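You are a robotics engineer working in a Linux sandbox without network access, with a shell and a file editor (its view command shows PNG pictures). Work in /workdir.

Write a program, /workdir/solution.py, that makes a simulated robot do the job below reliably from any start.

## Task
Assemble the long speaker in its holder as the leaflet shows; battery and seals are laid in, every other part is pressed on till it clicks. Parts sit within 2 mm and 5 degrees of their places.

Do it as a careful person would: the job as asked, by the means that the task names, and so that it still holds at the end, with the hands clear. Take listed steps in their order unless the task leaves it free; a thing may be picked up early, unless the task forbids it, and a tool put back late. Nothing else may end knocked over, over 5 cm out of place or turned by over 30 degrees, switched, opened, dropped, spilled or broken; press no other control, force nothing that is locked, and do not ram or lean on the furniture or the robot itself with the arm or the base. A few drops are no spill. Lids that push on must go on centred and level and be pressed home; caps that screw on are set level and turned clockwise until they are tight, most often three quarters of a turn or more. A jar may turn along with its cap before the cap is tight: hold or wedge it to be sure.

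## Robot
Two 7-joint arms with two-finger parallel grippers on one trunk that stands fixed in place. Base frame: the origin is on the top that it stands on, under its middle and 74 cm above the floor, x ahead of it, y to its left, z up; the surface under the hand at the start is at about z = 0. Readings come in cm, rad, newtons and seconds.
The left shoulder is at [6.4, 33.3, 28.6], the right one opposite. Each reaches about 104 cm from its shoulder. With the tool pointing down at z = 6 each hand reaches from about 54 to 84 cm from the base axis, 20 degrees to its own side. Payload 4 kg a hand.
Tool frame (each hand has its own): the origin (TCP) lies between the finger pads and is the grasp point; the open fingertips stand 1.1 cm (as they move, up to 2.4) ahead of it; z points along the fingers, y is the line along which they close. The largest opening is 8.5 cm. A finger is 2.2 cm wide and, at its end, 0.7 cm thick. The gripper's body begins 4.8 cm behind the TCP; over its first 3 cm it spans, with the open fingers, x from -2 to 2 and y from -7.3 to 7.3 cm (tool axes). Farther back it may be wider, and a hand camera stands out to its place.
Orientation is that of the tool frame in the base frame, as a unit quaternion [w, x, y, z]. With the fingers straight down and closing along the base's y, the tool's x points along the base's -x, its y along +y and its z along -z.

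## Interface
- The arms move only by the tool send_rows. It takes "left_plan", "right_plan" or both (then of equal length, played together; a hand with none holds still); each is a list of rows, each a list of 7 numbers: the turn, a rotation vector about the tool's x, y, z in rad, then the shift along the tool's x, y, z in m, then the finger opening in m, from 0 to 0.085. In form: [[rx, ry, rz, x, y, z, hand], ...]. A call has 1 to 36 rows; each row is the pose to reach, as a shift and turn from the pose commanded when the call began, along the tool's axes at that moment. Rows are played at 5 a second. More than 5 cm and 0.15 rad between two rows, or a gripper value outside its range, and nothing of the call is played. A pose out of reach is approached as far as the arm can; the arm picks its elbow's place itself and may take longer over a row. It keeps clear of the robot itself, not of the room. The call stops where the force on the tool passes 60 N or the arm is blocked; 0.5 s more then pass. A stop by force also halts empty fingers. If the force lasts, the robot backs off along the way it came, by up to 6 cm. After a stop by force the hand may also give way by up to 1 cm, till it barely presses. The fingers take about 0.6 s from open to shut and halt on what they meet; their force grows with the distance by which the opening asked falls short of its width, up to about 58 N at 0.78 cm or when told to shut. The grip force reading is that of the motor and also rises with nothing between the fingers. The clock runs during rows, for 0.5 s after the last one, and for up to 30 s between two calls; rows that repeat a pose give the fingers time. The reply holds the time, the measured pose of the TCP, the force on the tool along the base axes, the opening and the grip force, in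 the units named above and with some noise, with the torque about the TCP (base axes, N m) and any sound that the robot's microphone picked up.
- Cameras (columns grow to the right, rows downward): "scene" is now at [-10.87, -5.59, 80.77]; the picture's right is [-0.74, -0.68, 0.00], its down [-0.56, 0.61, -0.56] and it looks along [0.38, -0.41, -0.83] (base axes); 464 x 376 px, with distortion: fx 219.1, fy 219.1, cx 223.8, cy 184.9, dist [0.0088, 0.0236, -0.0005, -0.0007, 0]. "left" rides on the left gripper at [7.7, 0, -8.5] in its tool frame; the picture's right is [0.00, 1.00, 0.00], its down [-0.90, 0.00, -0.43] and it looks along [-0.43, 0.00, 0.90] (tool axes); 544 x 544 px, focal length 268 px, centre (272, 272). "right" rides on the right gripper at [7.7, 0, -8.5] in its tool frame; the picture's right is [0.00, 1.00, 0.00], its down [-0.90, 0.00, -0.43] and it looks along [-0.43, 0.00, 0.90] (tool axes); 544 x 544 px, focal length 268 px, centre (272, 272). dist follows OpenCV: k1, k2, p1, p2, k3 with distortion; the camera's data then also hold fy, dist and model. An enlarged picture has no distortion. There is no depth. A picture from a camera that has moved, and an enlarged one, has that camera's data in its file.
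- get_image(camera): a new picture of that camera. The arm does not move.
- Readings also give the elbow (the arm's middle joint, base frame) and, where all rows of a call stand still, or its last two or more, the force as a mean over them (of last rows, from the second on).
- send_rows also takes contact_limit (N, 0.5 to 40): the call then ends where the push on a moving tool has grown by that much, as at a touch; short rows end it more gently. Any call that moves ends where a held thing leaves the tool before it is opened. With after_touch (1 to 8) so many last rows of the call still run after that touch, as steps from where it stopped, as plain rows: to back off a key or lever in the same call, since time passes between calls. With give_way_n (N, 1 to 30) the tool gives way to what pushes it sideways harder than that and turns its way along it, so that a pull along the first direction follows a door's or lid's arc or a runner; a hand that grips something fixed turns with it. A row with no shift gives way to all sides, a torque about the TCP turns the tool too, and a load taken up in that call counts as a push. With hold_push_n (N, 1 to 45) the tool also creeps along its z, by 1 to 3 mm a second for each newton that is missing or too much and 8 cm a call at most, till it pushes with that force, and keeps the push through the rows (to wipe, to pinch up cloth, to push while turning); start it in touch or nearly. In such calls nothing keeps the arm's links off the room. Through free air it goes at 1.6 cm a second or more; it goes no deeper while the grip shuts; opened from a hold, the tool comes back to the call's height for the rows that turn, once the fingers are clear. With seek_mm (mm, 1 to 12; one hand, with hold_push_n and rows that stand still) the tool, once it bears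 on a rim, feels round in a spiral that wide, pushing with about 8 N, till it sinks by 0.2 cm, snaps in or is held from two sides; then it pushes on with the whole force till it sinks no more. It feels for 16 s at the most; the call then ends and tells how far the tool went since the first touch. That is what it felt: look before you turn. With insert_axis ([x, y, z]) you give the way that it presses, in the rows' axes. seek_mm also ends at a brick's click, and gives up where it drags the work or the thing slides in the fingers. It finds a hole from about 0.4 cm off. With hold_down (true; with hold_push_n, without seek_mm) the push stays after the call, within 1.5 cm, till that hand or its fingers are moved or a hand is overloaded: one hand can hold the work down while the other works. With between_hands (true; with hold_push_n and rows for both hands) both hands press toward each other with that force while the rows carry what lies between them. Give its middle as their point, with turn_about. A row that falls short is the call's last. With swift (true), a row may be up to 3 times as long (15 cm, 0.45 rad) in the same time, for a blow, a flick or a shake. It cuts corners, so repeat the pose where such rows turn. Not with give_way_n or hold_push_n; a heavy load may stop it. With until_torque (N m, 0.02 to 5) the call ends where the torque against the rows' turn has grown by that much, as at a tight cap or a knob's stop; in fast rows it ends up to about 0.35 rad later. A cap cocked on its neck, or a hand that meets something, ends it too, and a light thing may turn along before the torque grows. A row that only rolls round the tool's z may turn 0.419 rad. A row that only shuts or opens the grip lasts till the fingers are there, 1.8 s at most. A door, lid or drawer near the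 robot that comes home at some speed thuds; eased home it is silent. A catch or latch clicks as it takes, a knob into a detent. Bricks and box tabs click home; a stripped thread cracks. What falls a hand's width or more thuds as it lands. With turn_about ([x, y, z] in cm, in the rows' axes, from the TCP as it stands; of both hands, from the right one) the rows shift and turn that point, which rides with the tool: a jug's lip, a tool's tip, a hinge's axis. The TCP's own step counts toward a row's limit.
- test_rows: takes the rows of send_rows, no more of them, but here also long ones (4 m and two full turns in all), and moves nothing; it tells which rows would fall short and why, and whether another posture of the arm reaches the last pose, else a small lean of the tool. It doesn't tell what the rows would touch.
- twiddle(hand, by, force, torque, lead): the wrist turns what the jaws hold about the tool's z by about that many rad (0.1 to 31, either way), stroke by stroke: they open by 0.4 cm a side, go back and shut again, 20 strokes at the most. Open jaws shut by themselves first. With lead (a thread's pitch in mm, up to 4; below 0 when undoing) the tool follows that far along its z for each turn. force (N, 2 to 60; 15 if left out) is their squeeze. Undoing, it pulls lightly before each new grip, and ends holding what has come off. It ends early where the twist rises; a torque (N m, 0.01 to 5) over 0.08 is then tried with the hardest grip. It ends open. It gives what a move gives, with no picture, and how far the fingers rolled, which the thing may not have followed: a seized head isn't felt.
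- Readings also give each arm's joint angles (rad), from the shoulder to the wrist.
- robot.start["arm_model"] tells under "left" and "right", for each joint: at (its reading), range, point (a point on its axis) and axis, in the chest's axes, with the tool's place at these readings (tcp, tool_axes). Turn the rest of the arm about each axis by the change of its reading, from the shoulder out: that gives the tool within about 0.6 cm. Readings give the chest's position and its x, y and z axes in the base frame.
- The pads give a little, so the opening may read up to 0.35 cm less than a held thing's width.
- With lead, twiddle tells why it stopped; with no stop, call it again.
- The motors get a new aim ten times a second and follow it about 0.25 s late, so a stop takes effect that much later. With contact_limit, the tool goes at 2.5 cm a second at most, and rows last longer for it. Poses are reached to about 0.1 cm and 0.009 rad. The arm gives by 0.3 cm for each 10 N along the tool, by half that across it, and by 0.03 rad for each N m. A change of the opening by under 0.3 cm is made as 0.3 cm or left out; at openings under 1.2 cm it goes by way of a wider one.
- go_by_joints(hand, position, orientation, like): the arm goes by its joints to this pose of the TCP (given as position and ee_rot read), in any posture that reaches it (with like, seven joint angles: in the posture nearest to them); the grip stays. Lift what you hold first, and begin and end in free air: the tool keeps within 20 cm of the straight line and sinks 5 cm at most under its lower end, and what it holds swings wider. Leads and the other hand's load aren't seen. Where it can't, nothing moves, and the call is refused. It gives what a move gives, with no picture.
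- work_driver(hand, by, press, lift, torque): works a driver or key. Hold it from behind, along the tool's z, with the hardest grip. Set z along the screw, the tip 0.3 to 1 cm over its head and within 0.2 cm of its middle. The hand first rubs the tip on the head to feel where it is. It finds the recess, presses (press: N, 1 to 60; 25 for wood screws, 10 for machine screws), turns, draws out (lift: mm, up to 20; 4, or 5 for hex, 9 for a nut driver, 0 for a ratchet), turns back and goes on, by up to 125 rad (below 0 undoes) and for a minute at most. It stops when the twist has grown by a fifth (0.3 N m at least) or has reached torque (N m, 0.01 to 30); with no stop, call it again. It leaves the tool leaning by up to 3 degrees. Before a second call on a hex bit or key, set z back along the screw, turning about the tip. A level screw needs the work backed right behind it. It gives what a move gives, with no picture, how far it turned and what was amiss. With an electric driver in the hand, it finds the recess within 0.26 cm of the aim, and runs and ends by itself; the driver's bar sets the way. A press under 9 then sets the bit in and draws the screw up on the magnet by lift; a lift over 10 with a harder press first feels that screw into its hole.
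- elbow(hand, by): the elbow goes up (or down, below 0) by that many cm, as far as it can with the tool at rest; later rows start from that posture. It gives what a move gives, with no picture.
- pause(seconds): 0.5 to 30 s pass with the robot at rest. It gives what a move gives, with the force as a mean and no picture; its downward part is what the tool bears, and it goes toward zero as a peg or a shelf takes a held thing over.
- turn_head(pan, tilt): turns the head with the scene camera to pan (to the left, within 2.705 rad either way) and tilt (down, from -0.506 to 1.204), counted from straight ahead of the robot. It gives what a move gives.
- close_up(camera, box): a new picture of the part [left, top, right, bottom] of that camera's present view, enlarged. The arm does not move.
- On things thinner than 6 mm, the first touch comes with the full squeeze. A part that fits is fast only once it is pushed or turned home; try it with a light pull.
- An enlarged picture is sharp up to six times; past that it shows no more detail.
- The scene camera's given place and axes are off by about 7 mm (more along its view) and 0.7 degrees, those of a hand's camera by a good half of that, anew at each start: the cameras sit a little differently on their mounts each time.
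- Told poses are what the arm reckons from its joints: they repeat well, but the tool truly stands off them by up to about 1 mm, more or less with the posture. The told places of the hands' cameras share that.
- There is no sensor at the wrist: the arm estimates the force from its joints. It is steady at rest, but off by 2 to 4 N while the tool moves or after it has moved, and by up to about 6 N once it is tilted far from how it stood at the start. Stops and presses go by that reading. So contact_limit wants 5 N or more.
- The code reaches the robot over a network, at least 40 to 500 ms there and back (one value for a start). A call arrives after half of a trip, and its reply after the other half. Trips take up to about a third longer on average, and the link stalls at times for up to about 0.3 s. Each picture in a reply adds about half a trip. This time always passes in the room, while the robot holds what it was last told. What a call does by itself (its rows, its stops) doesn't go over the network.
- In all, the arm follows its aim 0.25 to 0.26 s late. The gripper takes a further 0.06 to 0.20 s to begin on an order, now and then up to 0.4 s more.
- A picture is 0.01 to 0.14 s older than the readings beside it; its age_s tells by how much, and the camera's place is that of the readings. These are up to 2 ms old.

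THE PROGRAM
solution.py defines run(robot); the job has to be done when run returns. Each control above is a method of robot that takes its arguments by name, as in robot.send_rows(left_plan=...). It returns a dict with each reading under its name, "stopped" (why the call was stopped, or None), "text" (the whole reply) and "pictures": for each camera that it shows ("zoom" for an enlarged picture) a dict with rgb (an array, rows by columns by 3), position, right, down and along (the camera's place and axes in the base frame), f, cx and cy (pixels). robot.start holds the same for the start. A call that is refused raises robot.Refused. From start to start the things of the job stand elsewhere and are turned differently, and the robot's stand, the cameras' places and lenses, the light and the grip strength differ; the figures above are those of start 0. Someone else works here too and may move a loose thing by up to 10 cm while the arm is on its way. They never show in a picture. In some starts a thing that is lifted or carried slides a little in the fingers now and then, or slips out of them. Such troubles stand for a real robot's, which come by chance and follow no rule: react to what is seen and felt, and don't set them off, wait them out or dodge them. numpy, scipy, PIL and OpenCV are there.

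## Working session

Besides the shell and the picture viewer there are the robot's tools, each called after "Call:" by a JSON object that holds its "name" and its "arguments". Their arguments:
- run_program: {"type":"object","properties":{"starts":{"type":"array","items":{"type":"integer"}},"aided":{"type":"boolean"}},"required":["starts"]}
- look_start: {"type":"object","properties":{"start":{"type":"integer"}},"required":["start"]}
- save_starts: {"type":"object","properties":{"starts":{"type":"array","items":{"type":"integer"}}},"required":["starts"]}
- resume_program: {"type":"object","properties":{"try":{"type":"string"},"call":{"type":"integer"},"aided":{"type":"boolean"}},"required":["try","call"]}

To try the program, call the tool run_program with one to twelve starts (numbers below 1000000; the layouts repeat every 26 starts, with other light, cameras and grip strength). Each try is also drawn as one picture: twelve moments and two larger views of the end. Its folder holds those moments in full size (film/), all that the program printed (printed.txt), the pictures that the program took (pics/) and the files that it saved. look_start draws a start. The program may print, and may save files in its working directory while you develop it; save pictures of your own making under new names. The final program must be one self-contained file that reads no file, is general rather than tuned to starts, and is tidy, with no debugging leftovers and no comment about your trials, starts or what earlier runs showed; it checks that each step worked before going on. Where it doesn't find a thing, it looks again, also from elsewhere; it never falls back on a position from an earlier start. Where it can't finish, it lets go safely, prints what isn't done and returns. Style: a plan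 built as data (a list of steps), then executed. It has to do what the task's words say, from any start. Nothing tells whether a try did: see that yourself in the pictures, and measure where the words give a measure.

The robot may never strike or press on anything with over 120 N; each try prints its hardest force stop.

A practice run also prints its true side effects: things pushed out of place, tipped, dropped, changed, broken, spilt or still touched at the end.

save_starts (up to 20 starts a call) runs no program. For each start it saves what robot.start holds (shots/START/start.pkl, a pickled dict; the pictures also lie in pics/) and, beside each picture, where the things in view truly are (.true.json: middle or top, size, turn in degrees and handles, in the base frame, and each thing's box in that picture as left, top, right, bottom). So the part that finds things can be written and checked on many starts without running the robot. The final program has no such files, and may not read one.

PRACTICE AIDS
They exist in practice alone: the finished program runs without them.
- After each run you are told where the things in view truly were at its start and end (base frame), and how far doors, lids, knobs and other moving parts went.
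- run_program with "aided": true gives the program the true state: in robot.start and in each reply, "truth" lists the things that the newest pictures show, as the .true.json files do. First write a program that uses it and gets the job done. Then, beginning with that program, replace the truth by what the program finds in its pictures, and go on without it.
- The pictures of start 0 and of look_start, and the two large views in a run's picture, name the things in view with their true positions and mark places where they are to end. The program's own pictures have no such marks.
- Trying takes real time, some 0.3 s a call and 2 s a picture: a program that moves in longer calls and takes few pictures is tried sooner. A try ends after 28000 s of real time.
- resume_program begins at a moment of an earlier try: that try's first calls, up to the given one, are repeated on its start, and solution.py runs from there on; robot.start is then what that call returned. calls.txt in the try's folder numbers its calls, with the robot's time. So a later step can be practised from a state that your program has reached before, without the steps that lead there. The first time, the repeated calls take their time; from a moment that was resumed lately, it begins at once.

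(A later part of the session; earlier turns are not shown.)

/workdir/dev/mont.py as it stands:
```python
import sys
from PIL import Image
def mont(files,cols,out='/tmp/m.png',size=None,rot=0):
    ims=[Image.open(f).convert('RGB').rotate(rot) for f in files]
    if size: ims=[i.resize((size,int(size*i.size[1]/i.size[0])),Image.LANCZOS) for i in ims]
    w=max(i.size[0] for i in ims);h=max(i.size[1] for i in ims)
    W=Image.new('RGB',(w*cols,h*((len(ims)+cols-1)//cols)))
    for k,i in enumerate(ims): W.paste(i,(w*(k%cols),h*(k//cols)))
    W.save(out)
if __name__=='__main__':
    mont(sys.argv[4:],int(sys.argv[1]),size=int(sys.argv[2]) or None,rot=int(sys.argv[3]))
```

```bash
cd /workdir && ls -la . dev src runs
```

```text
.:
total 44
drwxr-xr-x  8 agent agent 4096 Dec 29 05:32 .
drwxr-xr-x 22 root  root  4096 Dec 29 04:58 ..
drwxr-xr-x  2 agent agent 4096 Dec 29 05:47 dev
drwxr-xr-x  2 agent agent 4096 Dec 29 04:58 pics
drwxr-xr-x 10 agent agent 4096 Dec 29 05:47 runs
drwxr-xr-x 30 agent agent 4096 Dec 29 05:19 shots
-rw-r--r--  1 agent agent 5099 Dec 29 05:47 solution.py
drwxr-xr-x  2 agent agent 4096 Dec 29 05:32 src
drwxr-xr-x  3 agent agent 4096 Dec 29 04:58 start0

dev:
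total 64
drwxr-xr-x 2 agent agent 4096 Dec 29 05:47 .
drwxr-xr-x 8 agent agent 4096 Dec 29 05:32 ..
-rw-r--r-- 1 agent agent 4306 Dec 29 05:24 base.py
-rw-r--r-- 1 agent agent  805 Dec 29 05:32 cal1.py
-rw-r--r-- 1 agent agent  873 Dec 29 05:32 cal16.pkl
-rw-r--r-- 1 agent agent 1126 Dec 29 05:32 cal2.py
-rw-r--r-- 1 agent agent 2293 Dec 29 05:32 cal3.py
-rw-r--r-- 1 agent agent 4181 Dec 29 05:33 cal4.py
-rw-r--r-- 1 agent agent 2667 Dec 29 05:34 cal5.py
-rw-r--r-- 1 agent agent  914 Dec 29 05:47 cal6.py
-rw-r--r-- 1 agent agent  793 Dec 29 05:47 e1.py
-rw-r--r-- 1 agent agent 5991 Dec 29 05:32 lab.py
-rw-r--r-- 1 agent agent  570 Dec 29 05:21 mont.py

runs:
total 40
drwxr-xr-x 10 agent agent 4096 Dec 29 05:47 .
drwxr-xr-x  8 agent agent 4096 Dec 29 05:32 ..
drwxr-xr-x  3 agent agent 4096 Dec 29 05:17 002_start1
drwxr-xr-x  4 agent agent 4096 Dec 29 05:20 004_start15
drwxr-xr-x  4 agent agent 4096 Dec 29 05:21 005_start15
drwxr-xr-x  4 agent agent 4096 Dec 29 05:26 006_start16
drwxr-xr-x  4 agent agent 4096 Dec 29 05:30 007_start16
drwxr-xr-x  4 agent agent 4096 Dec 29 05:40 008_start12
drwxr-xr-x  4 agent agent 4096 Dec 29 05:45 009_start12
drwxr-xr-x  4 agent agent 4096 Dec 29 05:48 010_start16

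src:
total 16
drwxr-xr-x 2 agent agent 4096 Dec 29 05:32 .
drwxr-xr-x 8 agent agent 4096 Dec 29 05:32 ..
-rw-r--r-- 1 agent agent 7021 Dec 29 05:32 a_geom.py
```

```bash
cd /workdir && cat dev/base.py && cat src/a_geom.py && cat dev/lab.py
```

```text
import numpy as np, pickle, json, time
from scipy.spatial.transform import Rotation as Rot, Slerp
from PIL import Image
def quat2R(q): return Rot.from_quat([q[1],q[2],q[3],q[0]]).as_matrix()
def R2quat(R):
    q=Rot.from_matrix(R).as_quat(); return [float(q[3]),float(q[0]),float(q[1]),float(q[2])]
DOWN=np.diag([-1.,1,-1])
def Rz(a): return Rot.from_euler('z',a,degrees=True).as_matrix()
def Ry(a): return Rot.from_euler('y',a,degrees=True).as_matrix()
def Rx(a): return Rot.from_euler('x',a,degrees=True).as_matrix()
class Arm:
    def __init__(s,robot,side):
        s.r=robot; s.side=side; s.upd(robot.start); s.p=s.mp.copy(); s.R=s.mR.copy(); s.w=0.085
    def upd(s,rep):
        s.rep=rep; s.mp=np.array(rep[s.side+'_position'],float); s.mR=quat2R(rep[s.side+'_ee_rot'])
    def rows(s,p,R,w,step=4.0,ang=0.13):
        d=s.R.T@(np.array(p)-s.p); rv=Rot.from_matrix(s.R.T@R).as_rotvec()
        n=int(max(1,np.ceil(np.linalg.norm(d)/step),np.ceil(np.linalg.norm(rv)/ang)))
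        return [[*map(float,rv*k/n),*map(float,d*k/n/100),float(w)] for k in range(1,n+1)]
    def go(s,p,R=None,w=None,step=4.0,extra=0,**kw):
        R=s.R if R is None else R; w=s.w if w is None else w
        rows=s.rows(p,R,w,step); rows+= [rows[-1]]*extra
        rep=s.r.send_rows(**{s.side+'_plan':rows},**kw); s.upd(rep); s.w=w
        if rep['stopped']:
            s.p=s.mp.copy(); s.R=s.mR.copy()
        else:
            s.p=np.array(p,float); s.R=R
        return rep
def save(name,pic):
    pickle.dump(pic,open(name+'.pkl','wb')); Image.fromarray(pic['rgb']).save(name+'.png')
def proj(pic,P):
    d=np.array(P,float)-pic['position']; z=d@pic['along']
    return np.stack([pic['cx']+pic['f']*(d@pic['right'])/z, pic['cy']+pic['f']*(d@pic['down'])/z],-1)
def campic(arm):
    R=arm.mR
    return dict(position=arm.mp+R@[7.7,0,-8.5],right=R@[0,1,0],down=R@[-0.9022,0,-0.4313],along=R@[-0.4313,0,0.9022],f=267.9,cx=272.,cy=272.)
def zoom_at(robot,arm,P,rad,name):
    c=campic(arm); u=proj(c,P); h=max(45.5,c['f']*rad/((np.array(P)-c['position'])@c['along']))
    u=np.clip(u,h,544-h)
    r=robot.close_up(camera=arm.side,box=[float(u[0]-h),float(u[1]-h),float(u[0]+h),float(u[1]+h)]); save(name,r['pictures']['zoom']); return r
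SH={'left':np.array([6,33,28.58]),'right':np.array([6,-33,28.58])}
SG={'left':np.array([-1,1,1,1,1,1,1.]),'right':np.array([1,1,-1,1,-1,1,-1.])}
L1,L2,L3=42.08,31.43,30.95
def rz(a): c,s=np.cos(a),np.sin(a); return np.array([[c,-s,0],[s,c,0],[0,0,1]])
def ry(a): c,s=np.cos(a),np.sin(a); return np.array([[c,0,s],[0,1,0],[-s,0,c]])
def ik(side,p,R):
    w=np.array(p)-L3*R[:,2]-SH[side]; d=np.linalg.norm(w)
    c=(d*d-L1*L1-L2*L2)/(2*L1*L2)
    if not np.cos(2.52)<c<np.cos(0.1): return None
    q4=np.arccos(c); az=np.arctan2(w[1],w[0])
    q2=np.arctan2(np.hypot(w[0],w[1]),w[2])-np.arctan2(L2*np.sin(q4),L1+L2*np.cos(q4))
    M=(rz(az)@ry(q2+q4)).T@R@np.diag([-1.,-1,1])
    q6=np.arccos(M[2,2]); q5=np.arctan2(M[1,2],M[0,2]); q7=np.arctan2(M[2,1],-M[2,0])
    q=np.array([az,q2,0,q4,q5,q6,q7])*SG[side]
    if abs(q[0])>3 or abs(q[5])>2 or abs(q[6])>3.02 or abs(q[4])>3: return None
    return q
def jump(a,p,R):
    q=ik(a.side,p,R)
    if q is None: print('no ik',p); return None
    t=time.time()
    try: r=a.r.go_by_joints(hand=a.side,position=[float(x) for x in p],orientation=R2quat(R),like=[float(x) for x in q])
    except a.r.Refused as e: print('refused',p,e); return None
    a.upd(r); a.p=np.array(p,float); a.R=R
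    print('jump',np.round(p,1),np.round(a.mp-p,2),np.round(Rot.from_matrix(a.mR@R.T).as_rotvec(),3),np.round(q,2),r[a.side+'_joint angles'],r['clock'],r['stopped'],round(time.time()-t,1))
    return r
def save(name,pic,arm=None):
    pic=dict(pic)
    if arm is not None: pic['tp']=arm.mp.copy(); pic['tR']=arm.mR.copy(); pic['rep']={k:v for k,v in arm.rep.items() if k!='pictures'}
    pickle.dump(pic,open(name+'.pkl','wb')); Image.fromarray(pic['rgb']).save(name+'.png')
def zoom_at(robot,arm,P,rad,name):
    c=campic(arm); u=proj(c,P); h=min(272,max(45.5,c['f']*rad/((np.array(P)-c['position'])@c['along'])))
    u=np.clip(u,h,544-h)
    r=robot.close_up(camera=arm.side,box=[float(u[0]-h),float(u[1]-h),float(u[0]+h),float(u[1]+h)]); save(name,r['pictures']['zoom'],arm); return r
def settle(a):
    r=a.r.pause(seconds=0.5); a.upd(r); return r
"""Assembles the long speaker in its holder, step by step as the leaflet shows.

Lengths are in cm and angles in rad unless a name says otherwise. A pose is a 4 x 4 matrix.
"""
from dataclasses import dataclass, field

import cv2
import numpy as np
from scipy.spatial.transform import Rotation


# ---------------------------------------------------------------- poses

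def turn(axis, angle):
    return Rotation.from_euler(axis, angle).as_matrix()


def pose(position=(0, 0, 0), axes=None):
    result = np.eye(4)
    result[:3, 3] = position
    if axes is not None:
        result[:3, :3] = axes
    return result


def flat_pose(x, y, z, yaw):
    return pose((x, y, z), turn("z", yaw))


def nudge(step):
    """The pose for a step (x, y, z, rotation vector)."""
    return pose(step[:3], Rotation.from_rotvec(step[3:]).as_matrix())


def step_of(frame):
    return np.r_[frame[:3, 3], Rotation.from_matrix(frame[:3, :3]).as_rotvec()]


def inverse(frame):
    return pose(-frame[:3, :3].T @ frame[:3, 3], frame[:3, :3].T)


def carry(frame, points):
    return np.asarray(points, float) @ frame[:3, :3].T + frame[:3, 3]


def shifted(frame, by):
    return pose(frame[:3, 3] + by, frame[:3, :3])


def yaw_of(frame):
    return np.arctan2(frame[1, 0], frame[0, 0])


def unit(vectors):
    return vectors / np.maximum(np.linalg.norm(vectors, axis=-1, keepdims=True), 1e-9)


# ---------------------------------------------------------------- shapes

UP = np.array([0.0, 0.0, 1.0])


@dataclass
class Block:
    """An upright prism over a rectangle with round corners; holes are blocks taken out of it."""
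    x: float
    y: float
    length: float
    width: float
    foot: float
    top: float
    corner: float = 0.0
    bevel: float = 0.0
    holes: tuple = ()
    edges: str = "top foot side"

    def outside(self, points):
        """How far points lie outside the outline, seen from above."""
        a = np.abs(points[..., 0] - self.x) - self.length / 2 + self.corner
        b = np.abs(points[..., 1] - self.y) - self.width / 2 + self.corner
        return np.hypot(np.maximum(a, 0), np.maximum(b, 0)) + np.minimum(np.maximum(a, b), 0) - self.corner

    def distance(self, points):
        side = self.outside(points)
        for hole in self.holes:
            side = np.maximum(side, -hole.outside(points))
        level = np.maximum(self.foot - points[..., 2], points[..., 2] - self.top)
        return np.hypot(np.maximum(side, 0), np.maximum(level, 0)) + np.minimum(np.maximum(side, level), 0)

    def hides(self, eye, points, grow=-0.02):
        """Which of the points the block hides from the eye."""
        low = np.array([self.x - self.length / 2, self.y - self.width / 2, self.foot]) - grow
        high = np.array([self.x + self.length / 2, self.y + self.width / 2, self.top]) + grow
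        rays = eye - points + 1e-9
        a, b = (low - points) / rays, (high - points) / rays
        enter = np.maximum(np.minimum(a, b).max(1), 0.004)
        leave = np.minimum(np.maximum(a, b).min(1), 1.0)
        hidden = enter < leave
        along = enter[hidden, None] + (leave - enter)[hidden, None] * np.linspace(0.01, 0.99, 7)
        inner = points[hidden, None] + along[..., None] * rays[hidden, None]
        solid = self.outside(inner) < grow
        for hole in self.holes:
            solid &= hole.outside(inner) > -grow
        hidden[hidden] = solid.any(1)
        return hidden

    def outline(self, spacing):
        """Points round the outline, with their outward normals."""
        half = np.array([self.length, self.width]) / 2 - self.corner
        corners = half * np.array([[1, 1], [-1, 1], [-1, -1], [1, -1]])
        points, angles = [], []
        for k in range(4):
            start, end = corners[k - 1], corners[k]
            for t in spread(np.linalg.norm(end - start), spacing):
                points.append(start + (end - start) * t)
                angles.append(k * np.pi / 2)
            for t in spread(self.corner * np.pi / 2, spacing):
                points.append(end)
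                angles.append((k + t) * np.pi / 2)
        normals = np.c_[np.cos(angles), np.sin(angles), np.zeros(len(angles))]
        return np.c_[np.reshape(points, (-1, 2)) + (self.x, self.y), normals[:, 2]] + self.corner * normals, normals

    def edge_samples(self, spacing, sign=1):
        """Rows of (core point, one face's normal, the other's, radius) along the block's edges."""
        points, normals = self.outline(spacing)
        normals = normals * sign
        rows = []
        for name, level, face in (("top", self.top, UP), ("foot", self.foot, -UP)):
            if name in self.edges:
                core = points + level * UP - self.bevel * (normals + face)
                rows.append(np.c_[core, normals, np.tile(np.r_[face, self.bevel], (len(core), 1))])
        if "side" in self.edges and sign > 0:
            radius, height = max(self.corner, self.bevel), self.top - self.foot - 2 * self.bevel
            for a, b in ((1, 1), (-1, 1), (-1, -1), (1, -1)):
                x, y = self.x + a * (self.length / 2 - radius), self.y + b * (self.width / 2 - radius)
                for t in spread(height, spacing):
                    rows.append([[x, y, self.foot + self.bevel + t * height, a, 0, 0, 0, b, 0, radius]])
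        rows += [hole.edge_samples(spacing, -1) for hole in self.holes]
        return np.vstack(rows) if rows else np.zeros((0, 10))


def spread(length, spacing):
    count = int(length / spacing + 0.4321)
    return (np.arange(count) + 0.5) / max(count, 1)


def rod(x, y, diameter, foot, top, bevel=0.0, holes=(), edges="top foot side"):
    return Block(x, y, diameter, diameter, foot, top, diameter / 2, bevel, holes, edges)


class Shape:
    """A body made of blocks."""

    def __init__(self, spacing, *blocks):
        self.blocks = blocks
        self.samples = np.vstack([block.edge_samples(spacing) for block in blocks])

    def distance(self, points):
        return np.min([block.distance(points) for block in self.blocks], axis=0)

    def hides(self, eye, points, grow=-0.02):
        return np.any([block.hides(eye, points, grow) for block in self.blocks], axis=0)

    def edges_seen(self, eye):
        """Points and directions of the edges that an eye (in the shape's frame) sees."""
        core, first, second = self.samples[:, :3], self.samples[:, 3:6], self.samples[:, 6:9]
        radius = self.samples[:, 9]
        sight, along, middle = unit(eye - core), np.cross(first, second), unit(first + second)
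        faces = ((first * sight).sum(1) > 0).astype(int) + ((second * sight).sum(1) > 0)
        grazing = unit(np.cross(along, sight))
        grazing *= np.sign((grazing * middle).sum(1, keepdims=True))
        points = core + radius[:, None] * np.where(faces[:, None] == 1, grazing, middle)
        keep = (faces == 1) | (faces == 2) & (radius < 0.13)
        keep[keep] = ~self.hides(eye, points[keep] + 0.02 * sight[keep], -0.02 - self.blocks[0].bevel / 3)
        return points[keep], along[keep]
import sys,pickle,glob,json,os
sys.path.insert(0,'/workdir/dev')
exec(open('/workdir/src/a_geom.py').read())
from PIL import Image
from mont import mont
np.set_printoptions(precision=3,suppress=True,linewidth=200)
def load(f): return pickle.load(open(f,'rb'))
def campose(p):
    A=np.c_[p['right'],p['down'],p['along']]; u,s,vt=np.linalg.svd(A)
    return pose(p['position'],u@vt)
def prj(p,C,P):
    q=carry(inverse(C),P); return np.stack([p['cx']-.5+p['f']*q[...,0]/q[...,2],p['cy']-.5+p['f']*q[...,1]/q[...,2]],-1)
def logim(p,s=0.8):
    return np.log(cv2.GaussianBlur(p['rgb'].astype(np.float32),(0,0),s)+20)
def profiles(im,uv,n,R):
    t=np.c_[-n[:,1],n[:,0]]; k=np.arange(-R-1,R+1.01,.5)
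    acc=0
    for a in (-2,-1,0,1,2):
        q=(uv[:,None]+k[None,:,None]*n[:,None]+a*t[:,None]).astype(np.float32)
        acc=acc+cv2.remap(im,q[...,0],q[...,1],cv2.INTER_LINEAR,borderMode=cv2.BORDER_REPLICATE)
    acc/=5
    g=np.linalg.norm(acc[:,4:]-acc[:,:-4],axis=2)/2
    return k[2:-2],g
def find_edges(im,uv,n,R,sig):
    k,g=profiles(im,uv,n,R)
    pk=np.zeros_like(g,bool); pk[:,1:-1]=(g[:,1:-1]>=g[:,:-2])&(g[:,1:-1]>g[:,2:])
    sc=pk*(g/(g+0.06))*np.exp(-k**2/(2*sig**2))*(g>0.012)
    j=sc.argmax(1).clip(1,len(k)-2); i=np.arange(len(g))
    a,b,c=g[i,j-1],g[i,j],g[i,j+1]
    off=k[j]+.5*np.clip(.5*(a-c)/np.minimum(a-2*b+c,-1e-9),-1,1)
    return off,sc[i,j]
def bundle(views,build,par,free,sigs=(.2,.12,.08,.05,.03,.02,.02),verbose=True,prior=None):
    """build(par,k)->(camera pose, [(shape,pose)]) ; par dict"""
    ims=[logim(v) for v in views]
    par=dict(par); par0=dict(par)
    for sig in sigs:
        Js=[];rs=[];ws=[]
        b0=build(par); pert={}
        for f in free:
            p2=dict(par); p2[f]+=1e-5; pert[f]=build(p2)
        for k,(v,im) in enumerate(zip(views,ims)):
            C,objs=b0(k)
            for oi,(sh,T) in enumerate(objs):
                eye=carry(inverse(T),C[:3,3])
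                P,D,idx=seen(sh,eye)
                W=carry(T,P); ok=np.ones(len(P),bool)
                for oj,(s2,T2) in enumerate(objs):
                    if oj!=oi: ok&=~s2.hides(carry(inverse(T2),C[:3,3]),carry(inverse(T2),W))
                z=carry(inverse(C),W)[:,2]
                uv=prj(v,C,W); t=unit(prj(v,C,W+1e-3*D@T[:3,:3].T)-uv); n=np.c_[-t[:,1],t[:,0]]
                ok&=(z>1)&(uv>5).all(1)&(uv<538).all(1)
                if 'mask' in v: ok&=v['mask'][uv[:,1].clip(0,543).astype(int),uv[:,0].clip(0,543).astype(int)]
                if ok.sum()<3: continue
                uv,n,idx,z=uv[ok],n[ok],idx[ok],z[ok]
                sc=v['f']/np.median(z); spx=max(sig*sc,1.0)
                off,w=find_edges(im,uv,n,int(3*spx)+2,spx)
                J=np.zeros((len(uv),len(free)))
                for fi,f in enumerate(free):
                    C2,o2=pert[f](k); s2,T2=o2[oi]
                    if len(s2.samples)!=len(sh.samples): continue
                    P2=pts(s2,carry(inverse(T2),C2[:3,3]))[0][idx]
                    J[:,fi]=np.clip(((prj(v,C2,carry(T2,P2))-uv)*n).sum(1)/1e-5/sc,-100,100)
                Js.append(J);rs.append(off/sc);ws.append(w)
        J=np.vstack(Js);r=np.concatenate(rs);w=np.concatenate(ws)
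        pw=np.array([(0.01/(prior or {}).get(f,1.0))**2 for f in free]); e=np.array([par0[f]-par[f] for f in free])
        d=np.zeros(len(free))
        for _ in range(4):
            w2=w/(1+((r-J@d)/sig)**2)
            d=np.linalg.solve((J.T*w2)@J+np.diag(pw),(J.T*w2)@r+pw*e)
        for f,x in zip(free,d): par[f]+=x
        rms=np.sqrt((w*r*r).sum()/w.sum())
    if verbose: print('rms',round(rms,4),'meanw',round(w.mean(),3),len(r),{f:round(float(par[f]),3) for f in free if not f.startswith('_')})
    return par
def pts(self,eye):
    core, first, second = self.samples[:, :3], self.samples[:, 3:6], self.samples[:, 6:9]
    radius = self.samples[:, 9]
    sight, along, middle = unit(eye - core), np.cross(first, second), unit(first + second)
    faces = ((first * sight).sum(1) > 0).astype(int) + ((second * sight).sum(1) > 0)
    grazing = unit(np.cross(along, sight))
    grazing *= np.sign((grazing * middle).sum(1, keepdims=True))
    points = core + radius[:, None] * np.where(faces[:, None] == 1, grazing, middle)
    return points,along,(faces == 1) | (faces == 2) & (radius < 0.13),sight
def seen(self,eye):
    points,along,keep,sight=pts(self,eye)
    keep[keep] = ~self.hides(eye, points[keep] + 0.02 * sight[keep], -0.02 - self.blocks[0].bevel / 3)
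    return points[keep],along[keep],np.nonzero(keep)[0]
def overlay(v,C,objs,name,scale=1,gamma=.7):
    im=(255*(v['rgb']/255.)**gamma).astype(np.uint8); im=cv2.resize(im,None,fx=scale,fy=scale,interpolation=cv2.INTER_CUBIC)
    for oi,(sh,T) in enumerate(objs):
        P,D,_=seen(sh,carry(inverse(T),C[:3,3])); W=carry(T,P); ok=np.ones(len(P),bool)
        for oj,(s2,T2) in enumerate(objs):
            if oj!=oi: ok&=~s2.hides(carry(inverse(T2),C[:3,3]),carry(inverse(T2),W))
        for u in (prj(v,C,W[ok])+.5)*scale-.5:
            if np.abs(u).max()<5000: cv2.circle(im,(int(u[0]*16),int(u[1]*16)),14,(255,0,255),-1,cv2.LINE_AA,4)
    Image.fromarray(im).save(name); return name
def ortho(v,C,T,z,xr,yr,res=60,name=None,gamma=.7):
    xs=np.arange(xr[0],xr[1],1/res); ys=np.arange(yr[1],yr[0],-1/res)
    X,Y=np.meshgrid(xs,ys); uv=prj(v,C,carry(T,np.stack([X,Y,0*X+z],-1))).astype(np.float32)
    im=cv2.remap((255*(v['rgb']/255.)**gamma).astype(np.uint8),uv[...,0],uv[...,1],cv2.INTER_CUBIC)
    for x in range(int(np.ceil(xr[0])),int(xr[1])+1):
        for y in range(int(np.ceil(yr[0])),int(yr[1])+1):
            cv2.drawMarker(im,(round((x-xr[0])*res),round((yr[1]-y)*res)),(255,0,255) if x or y else (0,255,255),cv2.MARKER_CROSS,5)
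        cv2.putText(im,str(x),(round((x-xr[0])*res)-5,12),0,.4,(255,255,0))
    if name: Image.fromarray(im).save(name)
    return im
def P6(par,pre): return nudge(np.array([par.get(pre+k,0.) for k in ('x','y','z','a','b','c')]))
def K6(pre): return [pre+k for k in ('x','y','z','a','b','c')]
```

View /workdir/start0/pics/000_scene.png

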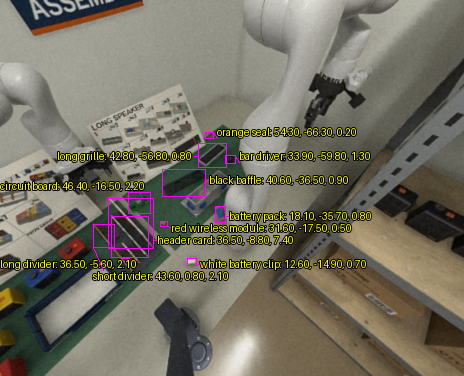

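```bash
cd /workdir && cat dev/e1.py; cat runs/010_start16/printed.txt | head -80; ls runs/00[4-9]* | head -150; ls pics
```

```text
def run(robot):
    a=Arm(robot,'right')
    R=Rz(180)@DOWN; p=np.array([30,-5,16.])
    jump(a,p,R)
    def err(tag):
        print(tag,np.round(a.mp-a.p,2),np.round(100*Rot.from_matrix(a.mR@a.R.T).as_rotvec(),1),a.rep['right_wrist_force'],a.rep['right_width'],a.rep['clock'])
    for i in range(3): settle(a); err('pause')
    for i in range(3): a.go(p); err('same')
    for d in [(1,0,0),(0,1,0),(0,0,-1),(.05,0,0),(.05,0,0),(.05,0,0),(0,.05,0),(0,.05,0),(0,0,-.5),(0,0,-.5),(0,0,-.5),(0,0,-.5),(0,0,4),(0,0,-4)]:
        a.go(a.p+d); err(str(d)); settle(a); err('   pause')
    for w in (.03,.025,.0225,.022,.024,.026,.01,.005,.008):
        a.go(a.p,w=w); err(f'w{w}'); print(a.rep['right_grip_force'])
    print(robot.test_rows(right_plan=[[0,0,0,0,0,0.1,0.05],[0,0,0,0.5,0,0.1,0.05]]))
jump [30. -5. 16.] [ 0.   -0.06 -0.06] [-0.002  0.     0.002] [ 0.86  0.33 -0.    1.98 -0.    0.82 -0.86] [0.862, 0.335, 0.003, 1.984, 0.0, 0.822, -0.855] 9.9 None 5.5
pause [ 0.01 -0.06 -0.04] [-0.2  0.   0.2] [-0.2, 0.7, 0.2] 8.52 11.1
pause [ 0.01 -0.06 -0.04] [-0.2  0.   0.2] [-0.3, 0.7, 0.3] 8.52 12.3
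pause [ 0.01 -0.06 -0.04] [-0.2  0.   0.2] [-0.3, 0.7, 0.3] 8.52 13.6
same [ 0.01 -0.06 -0.04] [-0.2  0.   0.2] [-0.3, 0.6, 0.2] 8.52 14.5
same [ 0.01 -0.06 -0.04] [-0.2  0.   0.2] [-0.3, 0.6, 0.3] 8.52 15.4
same [ 0.01 -0.06 -0.04] [-0.2  0.   0.2] [-0.3, 0.7, 0.2] 8.52 16.4
(1, 0, 0) [ 0.06 -0.01 -0.05] [-0.2  0.2  0.2] [1.4, 0.3, 0.9] 8.52 17.3
   pause [ 0.   -0.01 -0.05] [-0.2  0.   0.2] [0.9, 0.5, 0.7] 8.52 18.5
(0, 1, 0) [-0.02  0.   -0.03] [-0.2  0.   0.2] [-0.3, 0.8, -1.1] 8.52 19.4
   pause [-0.02 -0.02 -0.02] [-0.2  0.   0.2] [-0.4, 0.8, -1.2] 8.52 20.6
(0, 0, -1) [-0.01 -0.03 -0.02] [-0.2  0.   0.2] [1.6, -0.7, 0.3] 8.52 21.5
   pause [-0.01 -0.04  0.02] [-0.2  0.   0.2] [1.6, -0.7, 0.3] 8.52 22.8
(0.05, 0, 0) [-0.06 -0.04  0.01] [-0.2  0.   0.2] [1.6, -0.7, 0.3] 8.52 23.7
   pause [-0.06 -0.04  0.01] [-0.2  0.   0.2] [1.6, -0.8, 0.3] 8.52 24.9
(0.05, 0, 0) [ 0.01 -0.05 -0.03] [-0.2  0.   0.2] [1.9, -0.3, -0.4] 8.52 25.9
   pause [ 0.   -0.05 -0.03] [-0.2  0.   0.2] [1.8, -0.2, -0.4] 8.52 27.1
(0.05, 0, 0) [-0.05 -0.05 -0.03] [-0.2  0.   0.2] [1.8, -0.3, -0.3] 8.52 28.1
   pause [-0.05 -0.05 -0.03] [-0.2  0.   0.2] [1.8, -0.3, -0.4] 8.52 29.3
(0, 0.05, 0) [0.03 0.01 0.  ] [-0.2  0.   0.2] [1.2, -0.5, 2.0] 8.52 30.2
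   pause [0.02 0.01 0.  ] [-0.2  0.   0.2] [1.2, -0.5, 2.0] 8.52 31.4
(0, 0.05, 0) [ 0.03 -0.04  0.  ] [-0.2  0.   0.2] [1.3, -0.5, 2.0] 8.52 32.4
   pause [ 0.02 -0.04  0.  ] [-0.2  0.   0.2] [1.2, -0.5, 2.0] 8.52 33.6
(0, 0, -0.5) [-0.05 -0.02  0.  ] [-0.2  0.   0.2] [-0.6, -0.4, -0.1] 8.52 34.5
   pause [-0.04 -0.02  0.01] [-0.2  0.   0.2] [-0.5, -0.4, -0.1] 8.52 35.7
(0, 0, -0.5) [-0.01  0.   -0.08] [-0.2  0.   0.2] [-0.8, -1.1, -0.8] 8.52 36.6
   pause [-0.    0.   -0.04] [-0.2  0.   0.2] [-0.8, -1.1, -0.8] 8.52 37.8
(0, 0, -0.5) [-0.    0.03  0.02] [-0.2  0.2  0.2] [0.5, -1.5, 0.3] 8.52 38.7
   pause [-0.    0.03  0.02] [-0.2  0.   0.2] [0.2, -1.5, 0.4] 8.52 39.9
(0, 0, -0.5) [ 0.01  0.06 -0.02] [-0.2  0.   0.2] [1.2, 1.1, -0.1] 8.52 40.8
   pause [-0.    0.05 -0.01] [-0.2  0.   0.2] [1.2, 1.1, -0.1] 8.52 42.1
(0, 0, 4) [ 0.05 -0.03  0.04] [-0.  -0.2  0.2] [0.3, -0.3, -1.0] 8.52 43.0
   pause [ 0.03 -0.01  0.03] [-0.2  0.   0.2] [0.2, -0.4, -0.7] 8.52 44.2
(0, 0, -4) [0.02 0.06 0.03] [-0.2  0.2  0.2] [1.6, 0.2, -0.9] 8.52 45.1
   pause [-0.01  0.02  0.02] [-0.2  0.   0.2] [1.5, 0.2, -0.3] 8.52 46.4
w0.03 [-0.02  0.02  0.02] [-0.2  0.   0.2] [1.5, 0.1, -0.4] 3.0 47.9
0.1
w0.025 [-0.02  0.02  0.02] [-0.2  0.   0.2] [1.4, 0.1, -0.3] 2.52 49.0
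0.1
w0.0225 [-0.02  0.02  0.02] [-0.2  0.   0.2] [1.4, 0.1, -0.2] 2.2 50.4
0.1
w0.022 [-0.02  0.02  0.02] [-0.2  0.   0.2] [1.5, 0.1, -0.2] 2.2 51.3
0.1
w0.024 [-0.02  0.02  0.02] [-0.2  0.   0.2] [1.4, 0.2, -0.2] 2.52 52.8
0.0
w0.026 [-0.02  0.02  0.02] [-0.2  0.   0.2] [1.5, 0.1, -0.2] 2.52 53.6
0.0
w0.01 [-0.02  0.02  0.02] [-0.2  0.   0.2] [1.4, 0.2, -0.2] 1.0 54.8
0.1
w0.005 [-0.02  0.02  0.02] [-0.2  0.   0.2] [1.4, 0.1, -0.3] 0.44 55.9
0.0
w0.008 [-0.02  0.02  0.02] [-0.2  0.   0.2] [1.4, 0.2, -0.3] 0.88 57.3
0.1
{'stopped': None, 'text': 'right hand would fall short: row 2 (row 2: joint 4 at its end (1 is at the shoulder); short by 7.7 cm and 0.0 rad; no clear posture reaches the last pose from here; it does with the tool turned by [0.367, -0.367, 0.0] rad about the base axes)', 'right hand would fall short': 'row 2 (row 2: joint 4 at its end (1 is at the shoulder); short by 7.7 cm and 0.0 rad; no clear posture reaches the last pose from here; it does with the tool turned by [0.367, -0.367, 0.0] rad about the base axes)', 'pictures': {}}
runs/004_start15:
calls.txt
film
film.png
leaf.pkl
leaf.png
leafz.pkl
leafz.png
pics
printed.txt
shell.pkl
shell.png
solution.py

runs/005_start15:
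L00.pkl
L00.png
L01.pkl
L01.png
L02.pkl
L02.png
L03.pkl
L03.png
L04.pkl
L04.png
L05.pkl
L05.png
L06.pkl
L06.png
L07.pkl
L07.png
L08.pkl
L08.png
L09.pkl
L09.png
L10.pkl
L10.png
L11.pkl
L11.png
L12.pkl
L12.png
L13.pkl
L13.png
L14.pkl
L14.png
S0.pkl
S0.png
S1.pkl
S1.png
S2.pkl
S2.png
calls.txt
film
film.png
leaf.pkl
leaf.png
pics
printed.txt
shell.pkl
shell.png
solution.py

runs/006_start16:
F0.pkl
F0.png
F1.pkl
F1.png
F2.pkl
F2.png
F3.pkl
F3.png
S00.pkl
S00.png
S01.pkl
S01.png
S02.pkl
S02.png
S03.pkl
S03.png
S04.pkl
S04.png
S05.pkl
S05.png
S06.pkl
S06.png
S07.pkl
S07.png
S08.pkl
S08.png
S09.pkl
S09.png
S10.pkl
S10.png
S11.pkl
S11.png
S12.pkl
S12.png
S13.pkl
S13.png
T00_0.pkl
T00_0.png
T00_1.pkl
T00_1.png
T00_2.pkl
T00_2.png
T06_0.pkl
T06_0.png
T06_1.pkl
T06_1.png
T06_2.pkl
T06_2.png
calls.txt
film
film.png
pics
printed.txt
solution.py

runs/007_start16:
baffle0.pkl
baffle0.png
baffle1.pkl
baffle1.png
baffle2.pkl
baffle2.png
baffle3.pkl
baffle3.png
baffle4.pkl
baffle4.png
battery0.pkl
battery0.png
battery1.pkl
battery1.png
battery2.pkl
battery2.png
board0.pkl
board0.png
board1.pkl
board1.png
board2.pkl
board2.png
button0.pkl
button0.png
button1.pkl
button1.png
button2.pkl
button2.png
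button3.pkl
button3.png
button4.pkl
```

```bash
cd /workdir && ls runs/007_start16 | grep png | tr '\n' ' '; ls runs/008_start12 runs/009_start12 | grep png | tr '\n' ' '; cat dev/mont.py; python dev/mont.py 3 544 0 runs/005_start15/L0[0-5].png
```

```text
baffle0.png baffle1.png baffle2.png baffle3.png baffle4.png battery0.png battery1.png battery2.png board0.png board1.png board2.png button0.png button1.png button2.png button3.png button4.png clip0.png clip1.png disc0.png disc1.png driver0.png film.png grille0.png grille1.png grille2.png grille3.png grille4.png knob0.png knob1.png knob2.png knob3.png module0.png module1.png seal0.png seal1.png seal2.png seal3.png baffle_hand.png baffle_side.png baffle_under.png baffle_under2.png button_hand.png button_side.png button_under.png disc_hand.png disc_side.png disc_under.png driver_hand.png driver_side.png driver_under.png film.png fin0.png fin22.png fin44.png fin85.png finside.png finz.png grille_hand.png grille_side.png grille_under.png grille_under2.png knob_hand.png knob_side.png knob_under.png baffle_hand.png baffle_side.png baffle_under.png baffle_under2.png button_hand.png button_side.png button_under.png disc_hand.png disc_side.png disc_under.png driver_hand.png driver_side.png driver_under.png film.png fin0.png fin22.png fin44.png fin85.png finside.png finz.png grille_hand.png grille_side.png grille_under.png grille_under2.png import sys
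from PIL import Image
def mont(files,cols,out='/tmp/m.png',size=None,rot=0):
    ims=[Image.open(f).convert('RGB').rotate(rot) for f in files]
    if size: ims=[i.resize((size,int(size*i.size[1]/i.size[0])),Image.LANCZOS) for i in ims]
    w=max(i.size[0] for i in ims);h=max(i.size[1] for i in ims)
    W=Image.new('RGB',(w*cols,h*((len(ims)+cols-1)//cols)))
    for k,i in enumerate(ims): W.paste(i,(w*(k%cols),h*(k//cols)))
    W.save(out)
if __name__=='__main__':
    mont(sys.argv[4:],int(sys.argv[1]),size=int(sys.argv[2]) or None,rot=int(sys.argv[3]))
```

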